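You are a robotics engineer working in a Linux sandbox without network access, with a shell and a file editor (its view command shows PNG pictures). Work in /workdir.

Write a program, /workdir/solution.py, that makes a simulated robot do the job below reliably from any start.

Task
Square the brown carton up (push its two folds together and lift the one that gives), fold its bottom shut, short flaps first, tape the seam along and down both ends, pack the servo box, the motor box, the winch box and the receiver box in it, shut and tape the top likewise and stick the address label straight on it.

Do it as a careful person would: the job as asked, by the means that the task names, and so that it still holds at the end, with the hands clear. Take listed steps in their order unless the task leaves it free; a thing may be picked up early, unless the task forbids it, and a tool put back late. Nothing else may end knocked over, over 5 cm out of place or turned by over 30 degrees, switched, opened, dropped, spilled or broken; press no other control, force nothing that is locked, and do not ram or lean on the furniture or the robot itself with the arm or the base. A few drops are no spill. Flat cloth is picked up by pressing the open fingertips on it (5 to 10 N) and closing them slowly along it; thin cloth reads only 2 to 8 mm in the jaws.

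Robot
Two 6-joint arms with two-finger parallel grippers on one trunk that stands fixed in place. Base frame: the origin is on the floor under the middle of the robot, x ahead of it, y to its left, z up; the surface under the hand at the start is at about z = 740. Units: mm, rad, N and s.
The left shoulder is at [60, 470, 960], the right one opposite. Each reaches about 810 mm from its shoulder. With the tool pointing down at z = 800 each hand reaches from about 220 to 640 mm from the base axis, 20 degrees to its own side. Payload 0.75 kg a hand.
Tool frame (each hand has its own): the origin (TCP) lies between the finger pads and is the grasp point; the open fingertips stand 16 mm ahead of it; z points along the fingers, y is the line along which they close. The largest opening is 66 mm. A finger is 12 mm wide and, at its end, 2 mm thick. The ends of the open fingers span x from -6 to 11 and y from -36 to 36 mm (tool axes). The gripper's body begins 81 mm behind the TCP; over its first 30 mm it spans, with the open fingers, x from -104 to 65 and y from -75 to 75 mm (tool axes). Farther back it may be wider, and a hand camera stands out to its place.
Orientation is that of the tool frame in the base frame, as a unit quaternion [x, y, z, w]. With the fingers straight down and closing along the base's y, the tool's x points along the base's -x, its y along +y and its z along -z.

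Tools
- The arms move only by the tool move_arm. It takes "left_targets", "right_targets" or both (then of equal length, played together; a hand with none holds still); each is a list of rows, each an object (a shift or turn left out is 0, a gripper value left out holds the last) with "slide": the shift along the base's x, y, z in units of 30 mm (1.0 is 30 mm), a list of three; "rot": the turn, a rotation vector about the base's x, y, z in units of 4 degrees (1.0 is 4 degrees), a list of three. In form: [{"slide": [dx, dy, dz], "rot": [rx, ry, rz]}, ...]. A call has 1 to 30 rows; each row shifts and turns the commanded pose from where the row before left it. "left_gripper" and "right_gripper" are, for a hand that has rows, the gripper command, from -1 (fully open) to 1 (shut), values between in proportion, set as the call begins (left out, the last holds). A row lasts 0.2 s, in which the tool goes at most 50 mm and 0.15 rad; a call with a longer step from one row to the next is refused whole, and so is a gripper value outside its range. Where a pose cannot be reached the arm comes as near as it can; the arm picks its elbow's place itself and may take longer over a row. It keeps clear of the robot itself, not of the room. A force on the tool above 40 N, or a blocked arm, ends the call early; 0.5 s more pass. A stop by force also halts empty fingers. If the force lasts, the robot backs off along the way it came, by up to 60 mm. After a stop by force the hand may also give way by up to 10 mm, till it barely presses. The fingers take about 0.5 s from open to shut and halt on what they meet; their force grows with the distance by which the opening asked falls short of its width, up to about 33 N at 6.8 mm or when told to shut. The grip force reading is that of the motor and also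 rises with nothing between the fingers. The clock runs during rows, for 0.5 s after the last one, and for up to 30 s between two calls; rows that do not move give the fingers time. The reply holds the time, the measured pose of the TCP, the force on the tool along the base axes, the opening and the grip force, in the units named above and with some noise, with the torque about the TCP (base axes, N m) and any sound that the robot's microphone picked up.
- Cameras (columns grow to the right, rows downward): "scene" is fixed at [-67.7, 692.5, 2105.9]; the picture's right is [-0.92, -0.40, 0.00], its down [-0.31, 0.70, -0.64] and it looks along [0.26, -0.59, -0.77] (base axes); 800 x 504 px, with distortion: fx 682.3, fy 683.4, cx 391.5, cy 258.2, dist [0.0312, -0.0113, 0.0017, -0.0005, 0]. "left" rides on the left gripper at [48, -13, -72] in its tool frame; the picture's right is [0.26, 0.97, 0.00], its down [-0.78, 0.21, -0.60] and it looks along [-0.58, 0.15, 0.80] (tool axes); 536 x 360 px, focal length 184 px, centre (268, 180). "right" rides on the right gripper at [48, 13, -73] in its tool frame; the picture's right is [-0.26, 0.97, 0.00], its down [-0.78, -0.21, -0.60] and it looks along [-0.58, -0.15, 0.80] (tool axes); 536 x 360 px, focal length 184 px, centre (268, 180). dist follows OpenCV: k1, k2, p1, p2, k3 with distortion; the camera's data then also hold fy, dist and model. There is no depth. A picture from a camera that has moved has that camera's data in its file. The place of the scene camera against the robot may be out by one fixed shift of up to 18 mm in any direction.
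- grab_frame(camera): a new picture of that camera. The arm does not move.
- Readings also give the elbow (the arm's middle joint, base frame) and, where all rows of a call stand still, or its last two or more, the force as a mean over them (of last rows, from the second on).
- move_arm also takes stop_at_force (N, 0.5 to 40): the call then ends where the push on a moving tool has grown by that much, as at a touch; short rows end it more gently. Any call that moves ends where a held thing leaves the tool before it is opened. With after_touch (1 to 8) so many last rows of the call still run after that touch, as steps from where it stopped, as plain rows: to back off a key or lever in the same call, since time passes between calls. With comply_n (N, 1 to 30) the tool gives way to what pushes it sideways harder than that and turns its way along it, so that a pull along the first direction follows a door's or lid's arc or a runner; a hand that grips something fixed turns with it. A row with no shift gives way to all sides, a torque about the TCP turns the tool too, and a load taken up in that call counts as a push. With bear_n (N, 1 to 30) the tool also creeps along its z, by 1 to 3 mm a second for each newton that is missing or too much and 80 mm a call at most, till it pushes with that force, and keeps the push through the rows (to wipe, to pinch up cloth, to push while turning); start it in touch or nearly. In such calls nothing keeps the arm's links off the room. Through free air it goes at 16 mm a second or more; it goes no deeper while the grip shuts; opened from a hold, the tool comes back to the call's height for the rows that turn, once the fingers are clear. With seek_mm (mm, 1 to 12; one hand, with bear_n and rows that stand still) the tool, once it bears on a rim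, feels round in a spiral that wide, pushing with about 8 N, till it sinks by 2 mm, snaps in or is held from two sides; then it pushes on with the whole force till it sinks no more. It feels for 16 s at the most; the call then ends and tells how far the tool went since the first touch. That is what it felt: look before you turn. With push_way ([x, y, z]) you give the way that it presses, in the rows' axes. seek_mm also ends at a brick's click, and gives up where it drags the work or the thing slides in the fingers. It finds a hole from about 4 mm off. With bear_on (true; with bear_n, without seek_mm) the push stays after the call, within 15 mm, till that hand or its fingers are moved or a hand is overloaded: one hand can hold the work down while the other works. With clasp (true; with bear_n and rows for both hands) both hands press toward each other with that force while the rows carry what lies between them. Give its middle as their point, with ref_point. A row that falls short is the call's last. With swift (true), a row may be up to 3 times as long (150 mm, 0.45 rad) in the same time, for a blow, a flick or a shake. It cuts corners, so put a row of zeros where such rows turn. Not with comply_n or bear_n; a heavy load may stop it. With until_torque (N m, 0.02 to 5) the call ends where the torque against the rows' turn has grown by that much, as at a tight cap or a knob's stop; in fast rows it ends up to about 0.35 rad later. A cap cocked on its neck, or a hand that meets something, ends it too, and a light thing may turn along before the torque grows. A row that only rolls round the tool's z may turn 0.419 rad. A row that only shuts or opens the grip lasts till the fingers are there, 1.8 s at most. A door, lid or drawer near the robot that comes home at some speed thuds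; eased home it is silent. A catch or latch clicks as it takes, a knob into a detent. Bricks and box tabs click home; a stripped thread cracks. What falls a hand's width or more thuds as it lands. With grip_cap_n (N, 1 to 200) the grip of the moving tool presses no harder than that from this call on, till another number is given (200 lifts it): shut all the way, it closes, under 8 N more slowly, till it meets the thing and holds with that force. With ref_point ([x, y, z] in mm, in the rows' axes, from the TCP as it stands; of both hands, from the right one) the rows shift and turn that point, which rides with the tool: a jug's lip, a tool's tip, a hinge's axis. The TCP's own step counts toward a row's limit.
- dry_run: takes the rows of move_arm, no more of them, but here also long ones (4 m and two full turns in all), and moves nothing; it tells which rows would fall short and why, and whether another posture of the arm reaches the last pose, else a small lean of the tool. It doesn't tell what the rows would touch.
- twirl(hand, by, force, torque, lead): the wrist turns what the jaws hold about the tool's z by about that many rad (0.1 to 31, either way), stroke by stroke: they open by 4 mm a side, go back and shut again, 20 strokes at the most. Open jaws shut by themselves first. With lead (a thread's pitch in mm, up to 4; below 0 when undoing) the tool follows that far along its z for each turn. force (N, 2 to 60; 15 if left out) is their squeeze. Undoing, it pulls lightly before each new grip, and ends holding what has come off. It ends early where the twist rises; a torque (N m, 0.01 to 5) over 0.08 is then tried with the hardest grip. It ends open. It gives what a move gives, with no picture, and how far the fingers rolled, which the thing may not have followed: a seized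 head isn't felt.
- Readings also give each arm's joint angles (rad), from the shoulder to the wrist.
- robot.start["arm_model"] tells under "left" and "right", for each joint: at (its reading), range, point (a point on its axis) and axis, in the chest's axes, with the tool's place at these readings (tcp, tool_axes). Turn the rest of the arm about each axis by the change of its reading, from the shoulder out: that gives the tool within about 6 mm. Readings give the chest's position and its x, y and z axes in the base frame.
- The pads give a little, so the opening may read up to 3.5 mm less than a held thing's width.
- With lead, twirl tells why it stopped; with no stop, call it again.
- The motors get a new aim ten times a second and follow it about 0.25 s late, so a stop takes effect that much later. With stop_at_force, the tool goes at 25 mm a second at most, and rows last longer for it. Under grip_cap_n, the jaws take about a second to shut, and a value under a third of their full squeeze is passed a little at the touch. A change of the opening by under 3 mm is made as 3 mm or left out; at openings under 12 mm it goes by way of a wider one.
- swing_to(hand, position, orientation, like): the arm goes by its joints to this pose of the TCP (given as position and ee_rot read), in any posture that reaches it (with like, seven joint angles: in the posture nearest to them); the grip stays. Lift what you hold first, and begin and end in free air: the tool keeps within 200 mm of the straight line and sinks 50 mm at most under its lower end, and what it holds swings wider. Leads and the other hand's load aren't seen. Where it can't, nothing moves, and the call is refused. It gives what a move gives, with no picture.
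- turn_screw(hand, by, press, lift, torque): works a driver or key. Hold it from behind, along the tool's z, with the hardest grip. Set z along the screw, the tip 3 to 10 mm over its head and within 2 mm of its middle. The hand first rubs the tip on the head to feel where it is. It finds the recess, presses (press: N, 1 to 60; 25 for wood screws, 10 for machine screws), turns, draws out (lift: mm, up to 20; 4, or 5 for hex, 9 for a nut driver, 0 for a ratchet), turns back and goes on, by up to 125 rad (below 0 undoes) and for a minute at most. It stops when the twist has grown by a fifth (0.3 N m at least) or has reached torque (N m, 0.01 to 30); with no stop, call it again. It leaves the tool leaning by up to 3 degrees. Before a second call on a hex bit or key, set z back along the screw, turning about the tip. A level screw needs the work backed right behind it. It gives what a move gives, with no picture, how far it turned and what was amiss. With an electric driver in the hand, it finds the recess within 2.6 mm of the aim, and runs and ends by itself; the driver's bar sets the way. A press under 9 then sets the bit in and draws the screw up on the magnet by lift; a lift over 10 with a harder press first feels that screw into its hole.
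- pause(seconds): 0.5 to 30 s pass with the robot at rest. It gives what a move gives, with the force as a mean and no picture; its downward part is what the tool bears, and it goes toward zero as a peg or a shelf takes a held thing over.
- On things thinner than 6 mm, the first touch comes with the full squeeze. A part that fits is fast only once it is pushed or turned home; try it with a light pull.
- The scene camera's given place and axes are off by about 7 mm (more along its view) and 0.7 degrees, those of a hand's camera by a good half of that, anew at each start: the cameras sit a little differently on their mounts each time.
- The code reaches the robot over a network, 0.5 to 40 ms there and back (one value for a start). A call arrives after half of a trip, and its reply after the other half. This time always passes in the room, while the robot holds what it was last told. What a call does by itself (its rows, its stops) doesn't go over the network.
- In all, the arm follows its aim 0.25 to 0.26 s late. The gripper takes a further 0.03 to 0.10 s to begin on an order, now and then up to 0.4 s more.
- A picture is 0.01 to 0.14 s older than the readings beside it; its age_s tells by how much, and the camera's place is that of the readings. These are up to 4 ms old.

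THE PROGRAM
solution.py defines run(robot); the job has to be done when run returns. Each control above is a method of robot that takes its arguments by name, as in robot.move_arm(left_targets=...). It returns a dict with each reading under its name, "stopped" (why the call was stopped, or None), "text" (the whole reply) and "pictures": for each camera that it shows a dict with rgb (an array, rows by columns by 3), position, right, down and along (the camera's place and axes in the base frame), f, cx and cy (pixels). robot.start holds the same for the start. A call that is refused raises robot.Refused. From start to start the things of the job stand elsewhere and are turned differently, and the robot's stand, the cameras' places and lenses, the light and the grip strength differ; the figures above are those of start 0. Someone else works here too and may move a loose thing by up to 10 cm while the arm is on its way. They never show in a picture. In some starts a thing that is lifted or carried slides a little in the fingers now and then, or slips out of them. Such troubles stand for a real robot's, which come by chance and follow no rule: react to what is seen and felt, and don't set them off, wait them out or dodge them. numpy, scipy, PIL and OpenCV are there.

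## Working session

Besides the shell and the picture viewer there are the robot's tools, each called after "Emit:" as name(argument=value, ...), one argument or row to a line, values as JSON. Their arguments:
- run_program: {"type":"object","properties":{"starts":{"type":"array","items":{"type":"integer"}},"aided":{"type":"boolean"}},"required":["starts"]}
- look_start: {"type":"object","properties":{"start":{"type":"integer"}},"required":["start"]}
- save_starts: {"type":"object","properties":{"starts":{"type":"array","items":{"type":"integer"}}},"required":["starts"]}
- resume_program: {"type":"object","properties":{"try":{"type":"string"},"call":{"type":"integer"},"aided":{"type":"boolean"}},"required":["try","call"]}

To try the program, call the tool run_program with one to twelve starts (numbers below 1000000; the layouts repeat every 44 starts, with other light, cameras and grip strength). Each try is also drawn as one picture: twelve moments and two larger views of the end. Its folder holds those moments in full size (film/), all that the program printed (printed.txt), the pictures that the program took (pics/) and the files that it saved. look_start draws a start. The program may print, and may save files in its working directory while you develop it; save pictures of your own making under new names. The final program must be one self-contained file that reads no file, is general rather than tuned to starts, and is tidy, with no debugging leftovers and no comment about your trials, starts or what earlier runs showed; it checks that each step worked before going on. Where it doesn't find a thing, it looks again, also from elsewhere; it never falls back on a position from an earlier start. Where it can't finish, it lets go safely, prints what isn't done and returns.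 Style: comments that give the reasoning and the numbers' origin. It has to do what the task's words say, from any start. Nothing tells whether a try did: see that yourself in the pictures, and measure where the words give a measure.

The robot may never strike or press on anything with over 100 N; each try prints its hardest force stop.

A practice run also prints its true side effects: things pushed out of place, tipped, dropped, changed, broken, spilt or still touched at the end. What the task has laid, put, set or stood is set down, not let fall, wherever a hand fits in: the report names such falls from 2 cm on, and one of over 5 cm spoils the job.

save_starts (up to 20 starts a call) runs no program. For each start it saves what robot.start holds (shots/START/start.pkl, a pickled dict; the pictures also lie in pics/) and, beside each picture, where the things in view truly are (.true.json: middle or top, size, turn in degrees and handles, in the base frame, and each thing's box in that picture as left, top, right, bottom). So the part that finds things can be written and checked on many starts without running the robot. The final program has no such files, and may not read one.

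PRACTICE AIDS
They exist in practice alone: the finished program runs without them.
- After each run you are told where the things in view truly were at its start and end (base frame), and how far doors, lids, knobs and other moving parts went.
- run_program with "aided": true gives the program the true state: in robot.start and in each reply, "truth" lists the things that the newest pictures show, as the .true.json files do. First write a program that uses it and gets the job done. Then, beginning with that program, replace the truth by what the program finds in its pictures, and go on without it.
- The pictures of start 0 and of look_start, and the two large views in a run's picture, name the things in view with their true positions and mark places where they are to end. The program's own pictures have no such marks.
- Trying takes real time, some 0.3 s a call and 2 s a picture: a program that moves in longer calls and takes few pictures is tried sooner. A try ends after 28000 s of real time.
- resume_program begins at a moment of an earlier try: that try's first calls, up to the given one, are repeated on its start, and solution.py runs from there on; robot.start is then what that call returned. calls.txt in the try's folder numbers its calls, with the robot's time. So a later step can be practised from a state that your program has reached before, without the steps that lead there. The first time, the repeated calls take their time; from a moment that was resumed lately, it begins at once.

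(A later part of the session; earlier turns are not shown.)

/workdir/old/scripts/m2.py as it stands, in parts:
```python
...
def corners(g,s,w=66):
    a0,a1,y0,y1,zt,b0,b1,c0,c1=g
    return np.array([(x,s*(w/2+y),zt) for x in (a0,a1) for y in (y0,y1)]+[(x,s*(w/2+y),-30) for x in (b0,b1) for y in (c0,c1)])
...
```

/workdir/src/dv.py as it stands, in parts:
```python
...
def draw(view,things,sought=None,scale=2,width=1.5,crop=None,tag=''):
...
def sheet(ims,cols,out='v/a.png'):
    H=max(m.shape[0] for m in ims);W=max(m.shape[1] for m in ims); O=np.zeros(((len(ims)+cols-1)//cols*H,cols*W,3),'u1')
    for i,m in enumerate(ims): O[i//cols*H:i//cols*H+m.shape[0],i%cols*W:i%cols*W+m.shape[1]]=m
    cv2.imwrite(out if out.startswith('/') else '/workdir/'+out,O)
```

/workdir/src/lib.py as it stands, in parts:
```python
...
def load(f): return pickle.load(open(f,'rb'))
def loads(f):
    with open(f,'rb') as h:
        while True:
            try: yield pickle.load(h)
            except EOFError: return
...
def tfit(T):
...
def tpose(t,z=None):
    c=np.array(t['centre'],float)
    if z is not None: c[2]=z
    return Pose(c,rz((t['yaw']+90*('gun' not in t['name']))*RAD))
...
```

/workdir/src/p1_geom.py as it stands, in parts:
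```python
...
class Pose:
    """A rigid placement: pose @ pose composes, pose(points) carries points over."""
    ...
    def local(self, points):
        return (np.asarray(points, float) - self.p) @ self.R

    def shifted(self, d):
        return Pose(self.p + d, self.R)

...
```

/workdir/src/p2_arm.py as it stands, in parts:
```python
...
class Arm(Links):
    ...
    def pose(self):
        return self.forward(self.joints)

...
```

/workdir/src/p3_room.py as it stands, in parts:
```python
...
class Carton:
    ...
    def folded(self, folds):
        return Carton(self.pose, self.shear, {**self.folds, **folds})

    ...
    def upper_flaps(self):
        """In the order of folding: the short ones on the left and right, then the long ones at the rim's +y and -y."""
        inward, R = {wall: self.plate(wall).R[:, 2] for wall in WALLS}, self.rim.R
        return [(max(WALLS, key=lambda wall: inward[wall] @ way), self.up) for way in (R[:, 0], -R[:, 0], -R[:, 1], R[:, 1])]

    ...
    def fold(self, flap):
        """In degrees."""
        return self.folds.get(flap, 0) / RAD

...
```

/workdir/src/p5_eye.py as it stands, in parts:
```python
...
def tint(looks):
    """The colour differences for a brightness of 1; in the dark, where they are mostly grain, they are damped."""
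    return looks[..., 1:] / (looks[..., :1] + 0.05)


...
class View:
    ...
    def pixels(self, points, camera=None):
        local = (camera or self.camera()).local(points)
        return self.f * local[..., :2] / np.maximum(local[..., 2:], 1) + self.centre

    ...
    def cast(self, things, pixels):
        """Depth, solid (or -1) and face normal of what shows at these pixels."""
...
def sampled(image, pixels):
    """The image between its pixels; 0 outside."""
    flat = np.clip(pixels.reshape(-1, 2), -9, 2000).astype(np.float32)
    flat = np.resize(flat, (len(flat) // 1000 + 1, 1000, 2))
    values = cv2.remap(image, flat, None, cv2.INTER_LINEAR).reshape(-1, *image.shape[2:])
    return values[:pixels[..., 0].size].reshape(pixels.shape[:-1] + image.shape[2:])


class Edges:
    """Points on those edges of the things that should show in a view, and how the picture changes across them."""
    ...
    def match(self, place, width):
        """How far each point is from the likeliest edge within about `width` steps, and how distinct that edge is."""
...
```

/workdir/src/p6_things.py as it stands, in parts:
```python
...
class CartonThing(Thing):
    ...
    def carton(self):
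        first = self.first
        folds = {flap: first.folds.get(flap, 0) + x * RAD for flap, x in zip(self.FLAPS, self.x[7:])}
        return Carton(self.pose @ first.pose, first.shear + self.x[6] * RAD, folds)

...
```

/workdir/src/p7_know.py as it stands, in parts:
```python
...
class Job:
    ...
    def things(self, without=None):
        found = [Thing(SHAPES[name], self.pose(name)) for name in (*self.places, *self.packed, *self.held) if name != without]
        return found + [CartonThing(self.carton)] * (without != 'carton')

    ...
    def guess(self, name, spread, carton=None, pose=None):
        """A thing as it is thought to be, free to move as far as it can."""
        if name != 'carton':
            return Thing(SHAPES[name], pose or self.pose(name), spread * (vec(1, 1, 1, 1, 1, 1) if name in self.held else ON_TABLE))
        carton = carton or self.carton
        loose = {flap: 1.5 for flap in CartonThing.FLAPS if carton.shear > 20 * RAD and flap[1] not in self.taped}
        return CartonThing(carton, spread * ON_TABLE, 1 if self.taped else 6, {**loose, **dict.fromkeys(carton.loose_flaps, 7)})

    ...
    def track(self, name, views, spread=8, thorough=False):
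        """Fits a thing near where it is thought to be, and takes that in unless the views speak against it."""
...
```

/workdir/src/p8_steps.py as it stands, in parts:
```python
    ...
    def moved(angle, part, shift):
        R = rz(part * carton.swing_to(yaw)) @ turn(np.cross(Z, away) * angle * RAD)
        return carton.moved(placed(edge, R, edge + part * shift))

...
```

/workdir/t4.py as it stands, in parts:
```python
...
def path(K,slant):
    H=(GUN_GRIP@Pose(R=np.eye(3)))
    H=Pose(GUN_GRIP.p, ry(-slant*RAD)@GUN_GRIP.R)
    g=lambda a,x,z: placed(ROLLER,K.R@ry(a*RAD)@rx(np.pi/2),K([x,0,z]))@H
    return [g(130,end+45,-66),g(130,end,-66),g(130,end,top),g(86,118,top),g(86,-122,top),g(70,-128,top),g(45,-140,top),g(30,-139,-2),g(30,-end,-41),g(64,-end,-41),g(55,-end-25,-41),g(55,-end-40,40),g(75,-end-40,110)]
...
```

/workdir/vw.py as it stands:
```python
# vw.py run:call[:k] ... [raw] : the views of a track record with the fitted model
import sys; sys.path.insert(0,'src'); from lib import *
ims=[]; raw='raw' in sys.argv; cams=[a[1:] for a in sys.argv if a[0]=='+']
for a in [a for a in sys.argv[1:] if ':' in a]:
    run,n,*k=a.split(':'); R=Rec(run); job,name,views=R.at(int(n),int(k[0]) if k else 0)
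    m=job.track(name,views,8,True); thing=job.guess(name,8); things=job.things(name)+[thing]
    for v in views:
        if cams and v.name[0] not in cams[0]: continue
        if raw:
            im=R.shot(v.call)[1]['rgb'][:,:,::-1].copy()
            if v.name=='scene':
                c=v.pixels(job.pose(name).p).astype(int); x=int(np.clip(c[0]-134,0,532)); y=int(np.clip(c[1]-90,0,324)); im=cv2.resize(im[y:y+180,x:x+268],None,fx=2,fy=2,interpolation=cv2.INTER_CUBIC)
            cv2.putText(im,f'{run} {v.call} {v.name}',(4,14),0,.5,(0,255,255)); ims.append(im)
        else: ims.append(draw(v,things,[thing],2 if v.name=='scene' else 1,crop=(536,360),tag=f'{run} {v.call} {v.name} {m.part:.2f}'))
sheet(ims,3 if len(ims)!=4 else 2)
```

```bash
cd /workdir && grep -n "blocked" -B1 -A1 runs/091_start1/log.txt | cut -c1-200; sed -n '848,877p' runs/091_start1/calls.txt | tr '\n' ';' | cut -c1-900; python - <<'E'
import sys; sys.path.insert(0,'src'); from lib import *
R=Rec('091/1'); print(Counter(r[0] for r in R.all))
E
python lg.py 091/1 740 850 -a | cut -c1-150; ls runs/091_start1/film
```

```text
172-   >>864 heard: rip, rip
173:   >>865 stopped in row 1 (right hand): the arm was blocked; the commanded pose is now the measured one L[0,2,4] R[2,-3,3]
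174-   >>867 heard: rip, rip
175:   >>875 stopped in row 9 (right hand): the arm was blocked; the commanded pose is now the measured one L[-2,2,1] R[5,3,-7]
176-  !!875 run_tape: Trouble('the right hand was stopped') line [437, 417]
848 1053.1 s grab_frame;849 1055.4 s move_arm;850 1057.1 s move_arm;851 1062.3 s move_arm;852 1063.0 s move_arm;853 1063.7 s move_arm;854 1065.2 s move_arm;855 1066.0 s move_arm;856 1070.1 s move_arm;857 1071.8 s move_arm;858 1072.5 s move_arm;859 1073.2 s move_arm;860 1073.9 s move_arm;861 1074.7 s move_arm;862 1079.0 s move_arm;863 1079.7 s move_arm;864 1085.0 s move_arm;865 1085.7 s move_arm;866 1087.2 s move_arm;867 1092.8 s move_arm;868 1093.5 s move_arm;869 1094.5 s move_arm;870 1095.2 s move_arm;871 1096.5 s move_arm;872 1097.2 s move_arm;873 1097.9 s move_arm;874 1100.9 s move_arm;875 1103.2 s move_arm;876 1106.1 s move_arm;877 1111.7 s move_arm;
Counter({'shot': 309, 'track': 101, 'ck': 46, 'hunt': 20})
##### 091_start1
 742 receiver slr 39/64%/3.0 [271,-275,796] y87 | err[-3,0,-3] y1
 742 hunt receiver slr 15/60%/5.8! [271,-275,796] y87 | err[-3,0,-3] y1 2s
== 742 stage 7
 745 slr 282/96%/1.9 t[328,-276,794] y86 W89 rt10 | err[0,0,2] y0 W-0
745 shift_carton [331,-160]
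 750 slr 292/97%/1.8 t[328,-278,794] y86 W89 rt10 | err[0,-2,2] y0 W-0
 761 slr 242/88%/1.9 t[329,-166,794] y52 W89 rt10 | err[0,-2,2] y0 W-0
761 fold_shorts
 773 slr 235/86%/1.8 t[327,-166,794] y52 W89 rt10 | err[-2,-1,2] y0 W-0
 784 slr 182/66%/2.1 t[323,-164,794] y52 W89 lt93 rt106 | err[-2,-2,2] y0 W-0
 784 hunt slr 184/66%/1.3 t[323,-164,794] y52 W89 lt93 rt106 | err[-2,-2,2] y0 W0 0s
 784 slr 184/66%/2.1 t[323,-164,794] y52 W89 lt93 rt106 | err[-2,-2,2] y0 W-0
784 fold_first_long
 791 slr 153/84%/1.3 t[323,-162,794] y52 W89 lt93 rt110 | err[0,0,2] y0 W-0
 801 slr 334/72%/1.2 t[317,-165,794] y55 W89 ft91 lt91 rt108 | err[0,-1,2] y0 W0 rt=90
 801 hunt board slr 34/94%/2.5 [323,112,744] y-5 0s
801 fold_second_long
 808 slr 218/79%/1.3 t[317,-164,794] y55 W89 ft93 lt91 bt4 rt107 | err[0,0,2] y0 W0 rt=90
 815 slr 197/91%/1.2 t[318,-165,794] y54 W89 ft55 lt90 bt90 rt107 | err[1,-1,2] y0 W0 rt=90
815 hold_seam
 823 slr 215/93%/1.3 t[319,-164,794] y55 W89 ft56 lt90 bt94 rt107 | err[2,0,2] y0 W0 rt=90
 829 slr 190/88%/1.4 t[318,-166,794] y55 W89 ft93 lt90 bt94 rt107 | err[2,-2,2] y0 W0 rt=90
829 take_gun
 836 gun slr 161/84%/1.4 [459,-515,769] y4 | err[-5,0,0] y0
 848 gun slr 207/69%/3.0 [458,-513,878] y4 held[45,-20,0][0,1,0] | err[-5,2,-1] y-0
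 848 hunt gun slr 176/38%/3.9! [458,-513,878] y4 held[45,-20,0][0,1,0] | err[-5,2,-1] y0 0s
848 run_tape
00_0s.png
01_337s.png
02_529s.png
03_717s.png
04_782s.png
05_875s.png
06_918s.png
07_977s.png
08_1019s.png
09_1130s.png
10_1145s.png
11_1225s.png
```

```bash
cd /workdir && grep -n "tape_holds" -A1 runs/091_start1/log.txt runs/093_start5/log.txt | cut -c1-120 | grep track; N=$(grep "tape_holds" -A1 runs/091_start1/log.txt | grep track | head -1 | awk '{print $1}'); python vw.py 091/1:$N 093/5:879 raw
```

```text
runs/091_start1/log.txt-77-  383 track carton slrlr 528/87%/1.0 b[329,-141,876] y54 W89 fb90 lb83 bb89 rb93 | err[0,0,-1
runs/091_start1/log.txt-181-  903 track carton slrlr 448/81%/1.0 t[317,-162,794] y56 W89 ft92 lt90 bt94 rt107 | err[1,-1
runs/093_start5/log.txt-308-  879 track carton sllr 465/84%/1.1 b[332,-267,876] y65 W88 fb93 lb90 bb89 rb89 | err[0,-1,-
```

View /workdir/v/a.png

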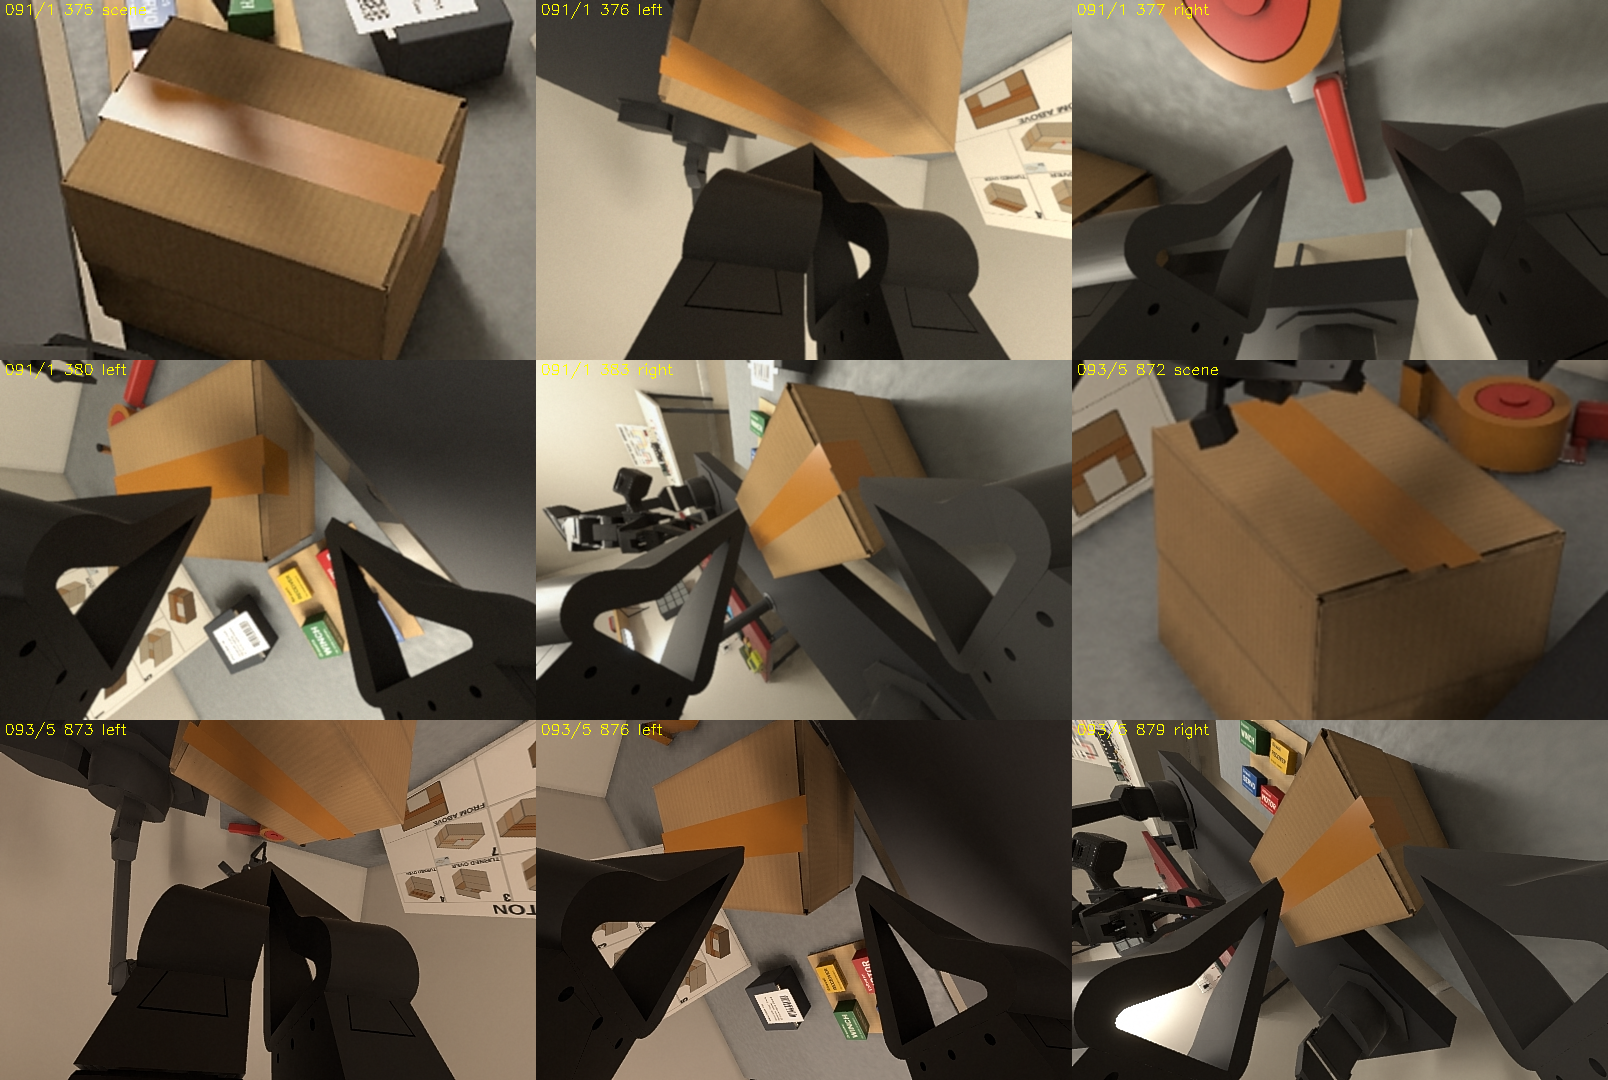

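```bash
cd /workdir && cat > t5.py <<'E'
import sys; sys.path.insert(0,'src'); from lib import *
np.set_printoptions(precision=2,linewidth=200)
for a in sys.argv[1:]:
    run,n=a.split(':'); R=Rec(run); job,name,views=R.at(int(n)); job.track(name,views); K=job.carton.rim
    spots=[(-122,z) for z in (-42,-26,-10)]+[(x,4) for x in range(-110,111,20)]+[(122,z) for z in (-10,-26,-42)]
    P=np.array([[K([x,y,z]) for y in (-12,12,-40,40)] for x,z in spots])
    for v in views:
        px=v.pixels(P); d=v.cast(job.things(),px.reshape(-1,2)); dep=v.camera().local(P)[...,2]
        ray=P-v.camera().p; face=-(ray/np.linalg.norm(ray,axis=-1,keepdims=True)*d[2].reshape(P.shape)).sum(-1)
        ok=((np.abs(d[0].reshape(dep.shape)-dep)<12)&(sampled(v.clear,px)>.99)&(face>.2)).all(1)
        t=tint(sampled(cv2.blur(v.image,(3,3)),px)); c=t[:,:2].mean(1)-t[:,2:].mean(1)
        print(a,v.name[0],' '.join('%4d'%(100*x.sum()) if o else '   .' for x,o in zip(c,ok)))
E
python t5.py 091/1:383 091/1:903 093/5:879 093/5:785
```

```text
091/1:383 s    .    .    .  -45    3    4  -18  -17  -11  -21  -20  -11    0   10   19    .    .    .
091/1:383 l    .    .    .   40   44   37   29   24   29    .    .    .    .    .    .    .    .    .
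091/1:383 r    .    .    .    .    .    .    .    .    .    .    .    .    .    .    .    .    .    .
091/1:383 l   58   62   66   48   52    .    .    .    .    .    .    .    .    .    .    .    .    .
091/1:383 r    .    .    .    .    .   46   51   54   55   57   56   53   48   40   29   34    .    .
091/1:903 s    .    .    .   -2   -3    0    6   -4   -7   -7  -14    7    0   -2   -4    .    .    .
091/1:903 l    .    .    .    .    .    .    .    .   -1    0    2    0   -1   -1    0    2    .    .
091/1:903 r    .    .    .    .    .    .    .    .    .    .    .    .    .    .    .    .    .    .
091/1:903 l    0    0    1    5    5    2    0    .    .    .    .    .    .    .    .    .    .    .
091/1:903 r    .    .    .    .    .    .    .   -6  -29  -24  -18   -8   -6   -8    0    .    .    .
093/5:879 s    1    1    2   39   36   31   33   38   44   46   46   48    .    .    .    .    .    .
093/5:879 l    .    .    .    .   48   44   42   44   47   48   49   47   47   47   57    .    .    .
093/5:879 l    0    0    0   58   59   60    .    .    .    .    .    .    .    .    .    .    .    .
093/5:879 r    .    .    .    .    .    .    .   49   55   57   58   58   53   47   37    .    .    .
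093/5:785 s    .    .    .    .    .    .    .    .    .    0    0   -1    0    0    1    .    .    .
093/5:785 l    .    .    .    .    .    .    0    0    0    0    0    .    .    .    .    .    .    .
093/5:785 r    .    .    .  -15    .    .    0    .    .    .    .    .    .    .    .    .    .    .
```

```bash
cd /workdir && python - <<'E'
import sys; sys.path.insert(0,'src'); from lib import *
ims=[]
for run,n in (('091/1',836),('091/1',848),('093/5',792),('093/5',802)):
    R=Rec(run); job,name,views=R.at(n); m=job.track(name,views,8); thing=job.guess(name,8); things=job.things(name)+[thing]
    v=[v for v in views if v.name=='right'][0]
    ims.append(draw(v,things,[thing],3,crop=None,tag=f'{run} {n} {m.part:.2f}')[:620,380:1200])
sheet(ims,2)
E
```

```text
(no output)
```

View /workdir/v/a.png

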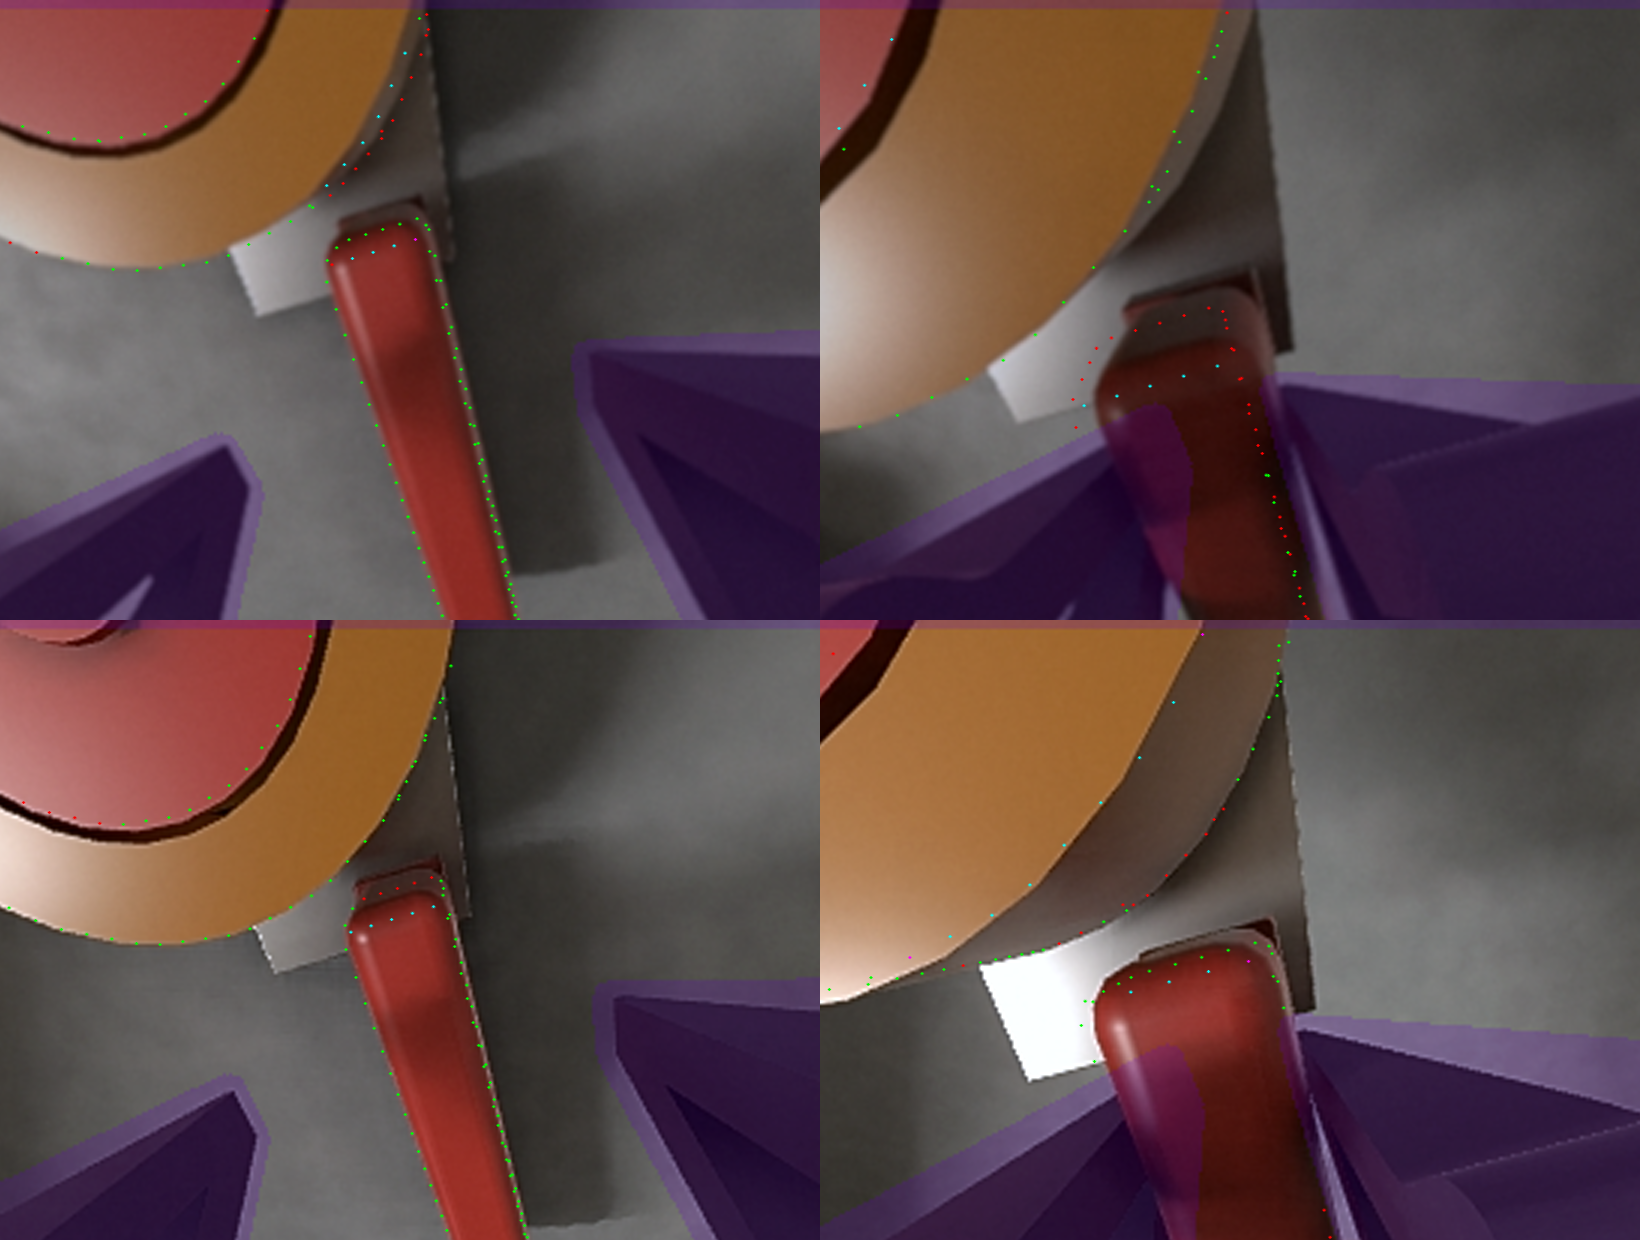

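```bash
cd /workdir && cat > g3.py <<'E'
import sys; sys.path.insert(0,'src'); from lib import *
class Part(Thing):
    def __init__(s,solid,pose):
        s.c=(solid.corners.max(0)+solid.corners.min(0))/2; s.h=(solid.corners.max(0)-solid.corners.min(0))/2
        super().__init__([solid],pose,[3]*6)
    def poses(s):
        S=np.diag(1+s.x[3:6]/s.h); return [s.guess@Pose(s.c+s.x[:3]-S@s.c,S)]
out=[]
for run in ['091/0','091/1','091/5','091/9','093/0','093/5','093/9','093/17']:
    R=Rec(run); ck=[r for r in R.all if r[0]=='ck'][0]; job=pickle.loads(ck[3]); t=ck[4]['red tape gun']
    calls=[n for n,r in R.shots.items() if n<=ck[1] and r[2]=='right']
    ex=[r for r in R.seen if r[2]=='tape gun' and r[0]=='track'][:1]
    calls+=[c for r in ex for c in r[3] if R.shots[c][2]=='right']
    views=R.views(job,calls)
    P=tpose(t).shifted(job.gauge); parts=[Part(s,P) for s in SHAPES['tape gun']]
    m=fit(views,job.things('tape gun')+parts,parts,(4,2,1.2))
    row=np.concatenate([np.r_[p.c+p.x[:3],p.h+p.x[3:]] for p in parts]); out.append(row)
    print(run,t['size'],len(ex),row,[round(x.part,2) for x in m])
print(np.median(out,0))
E
python g3.py
```

```text
091/0 [307.0, 125.0, 58.0] 0 [ 38.2   8.7  -0.4  54.5  54.8  23.4  37.7   8.6  -0.8  36.3  36.3  24.2 -88.3 -18.5  -0.   65.5  10.5  14. ] [np.float64(0.98), np.float64(1.0), np.float64(0.81)]
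091/1 [307.0, 125.0, 58.0] 1 [ 36.2   8.1  -0.4  55.4  55.   23.   36.1   7.5  -1.3  37.2  36.4  23.7 -89.6 -19.2  -1.4  64.4  10.4  13.5] [np.float64(0.87), np.float64(1.0), np.float64(0.95)]
091/5 [307.0, 125.0, 58.0] 0 [ 39.1   7.7   0.5  54.4  54.6  24.   38.6   8.6  -0.2  36.6  36.5  24.8 -87.5 -18.9   0.2  66.5  10.1  13.9] [np.float64(1.0), np.float64(1.0), np.float64(0.89)]
091/9 [307.0, 125.0, 58.0] 1 [ 38.5   9.5  -0.9  54.1  55.1  23.9  38.9   9.8  -1.2  36.7  36.3  23.8 -87.7 -18.    0.   66.3  10.   15. ] [np.float64(0.89), np.float64(0.89), np.float64(0.67)]
093/0 [307.0, 125.0, 58.0] 0 [ 38.9   8.2  -0.5  54.6  54.9  23.4  38.2   8.5  -0.6  36.3  36.7  24.4 -88.  -19.1   0.3  65.8   9.9  14.7] [np.float64(0.96), np.float64(1.0), np.float64(0.83)]
093/5 [307.0, 125.0, 58.0] 1 [ 39.6   8.1   0.4  54.5  54.5  24.   39.5   8.7  -0.2  36.3  36.7  24.8 -87.  -19.1  -0.1  66.5   9.9  14. ] [np.float64(0.94), np.float64(1.0), np.float64(0.97)]
093/9 [307.0, 125.0, 58.0] 1 [ 38.3  10.   -0.9  54.3  54.3  24.1  38.   10.   -1.1  36.8  36.4  23.9 -87.9 -17.3  -0.9  66.1   9.7  14.2] [np.float64(0.94), np.float64(0.99), np.float64(0.94)]
093/17 [307.0, 125.0, 58.0] 0 [ 37.    7.9  -0.3  54.7  55.2  23.2  37.4   8.   -1.2  36.7  36.4  23.8 -88.9 -18.5  -0.2  65.1  10.4  13.6] [np.float64(0.98), np.float64(1.0), np.float64(0.97)]
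[ 38.4   8.1  -0.4  54.5  54.9  23.7  38.1   8.6  -0.9  36.7  36.4  24.1 -87.9 -18.7  -0.1  66.   10.1  14. ]
```

```bash
cd /workdir && cat > t6.py <<'E'
import sys; sys.path.insert(0,'src'); from lib import *
def tally(views,things,thing):
    T=np.zeros(4); 
    for v in views:
        e=Edges(v,things,[thing],4); f=e.match(np.zeros(len(e.at)),1.5+e.grain[:,None])[1]>.25
        T+=[(f&~e.plain).sum(),(~f&~e.plain).sum(),(f&e.plain).sum(),(~f&e.plain).sum()]
    return T
out=[]
for run in sys.argv[2:]:
    R=Rec(run); done=set()
    for r in R.seen:
        if r[0]!='track' or r[2]!='carton' or r[1] in done or len(r[3])>3 or len(r[4])<2: continue
        done.add(r[1]); job,name,views=R.at(r[1]); t=tfit(FRESH)
        if not t or not t.up or abs(t.pose.R[2,0])<.998 or not all(f'brown carton {w} {e} flap' in FRESH for w,e in t.upper_flaps[2:]): continue
        t=t.moved(Pose(job.gauge)); others=job.things('carton')
        def go(c):
            th=job.guess('carton',8,c); fit(views,others+[th],[th],(5,2,1.2)); return th.carton,tally(views,others+[th],th)
        c0,T0=go(t)
        for flap in t.loose_flaps:
            for a in (-10,25,55,90):
                if abs(a-t.fold(flap))>25:
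                    c,T=go(c0.folded({flap:a*RAD}))
                    if abs(c.fold(flap)-t.fold(flap))>18: out.append((run,r[1],flap[0] in('front','back'),round(t.fold(flap)),round(c.fold(flap)),T0-T))
pickle.dump(out,open(sys.argv[1],'wb'))
E
(timeout 550 python t6.py /tmp/f1.pkl 093/5 & timeout 550 python t6.py /tmp/f2.pkl 091/1 093/0 093/9; wait); python - <<'E'
import pickle,numpy as np
o=pickle.load(open('/tmp/f1.pkl','rb'))+pickle.load(open('/tmp/f2.pkl','rb'))
D=np.array([x[5] for x in o]); L=np.array([x[2] for x in o]); print(len(o),L.sum())
for w in [(1,-1.5,1,-.5),(1,-1.5,.5,-.5),(1,-1.5,.5,-1),(1,-1.5,1,-1),(1,-2,.3,-.6),(1,-3,1,-1),(.5,-1.5,.5,-.5),(1,-1.5,.7,-1.2)]:
    d=D@w; print(w,'long',np.percentile(d[L],[0,1,3,10,25,50]).round(),'short',np.percentile(d[~L],[0,1,3,10,25,50]).round())
d=D@(1,-1.5,1,-1)
for k in np.argsort(d)[:10]: print(o[k],d[k])
E
```

```text
463 289
(1, -1.5, 1, -0.5) long [-28.  25.  37.  77. 129. 194.] short [-12.  -4.  15.  48.  93. 155.]
(1, -1.5, 0.5, -0.5) long [ 15.  23.  46.  75. 114. 166.] short [ -1.   1.  19.  42.  68. 132.]
(1, -1.5, 0.5, -1) long [ 10.  22.  61.  88. 134. 192.] short [  0.  16.  22.  50.  85. 163.]
(1, -1.5, 1, -1) long [ 21.  31.  60.  94. 162. 217.] short [ -2.   5.  24.  62. 106. 186.]
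(1, -2, 0.3, -0.6) long [  8.  11.  45.  83. 125. 178.] short [ -3.   5.  21.  40.  68. 139.]
(1, -3, 1, -1) long [  7.  38.  73. 126. 198. 278.] short [ -2.   6.  31.  79. 120. 227.]
(0.5, -1.5, 0.5, -0.5) long [  4.  19.  36.  63.  99. 139.] short [ -1.   3.  15.  40.  60. 114.]
(1, -1.5, 0.7, -1.2) long [ 21.  27.  69.  97. 150. 207.] short [ -0.  17.  25.  60.  99. 182.]
('093/5', 377, False, 103, 55, array([ 2.,  0., -5., -1.])) -2.0
('093/9', 198, False, -4, 24, array([  4., -20., -35.,  -4.])) 3.0
('093/9', 115, False, 1, 55, array([ -5.,   2., -23., -37.])) 6.0
('093/9', 198, False, -4, 53, array([-10., -15., -23., -18.])) 7.5
('093/9', 117, False, 1, 55, array([ -3.,   2., -22., -38.])) 10.0
('093/5', 544, True, 90, 56, array([ -15.,  -38., -119.,  -98.])) 21.0
('093/9', 274, False, -4, 25, array([-10.,   6.,  22., -20.])) 23.0
('093/5', 267, True, -2, 24, array([ 23.,  13.,   8., -15.])) 26.5
('093/5', 591, True, 53, 34, array([ 2.,  0., 24., -3.])) 29.0
('093/9', 274, False, -1, 29, array([ -9., -20.,   0.,  -9.])) 30.0
```

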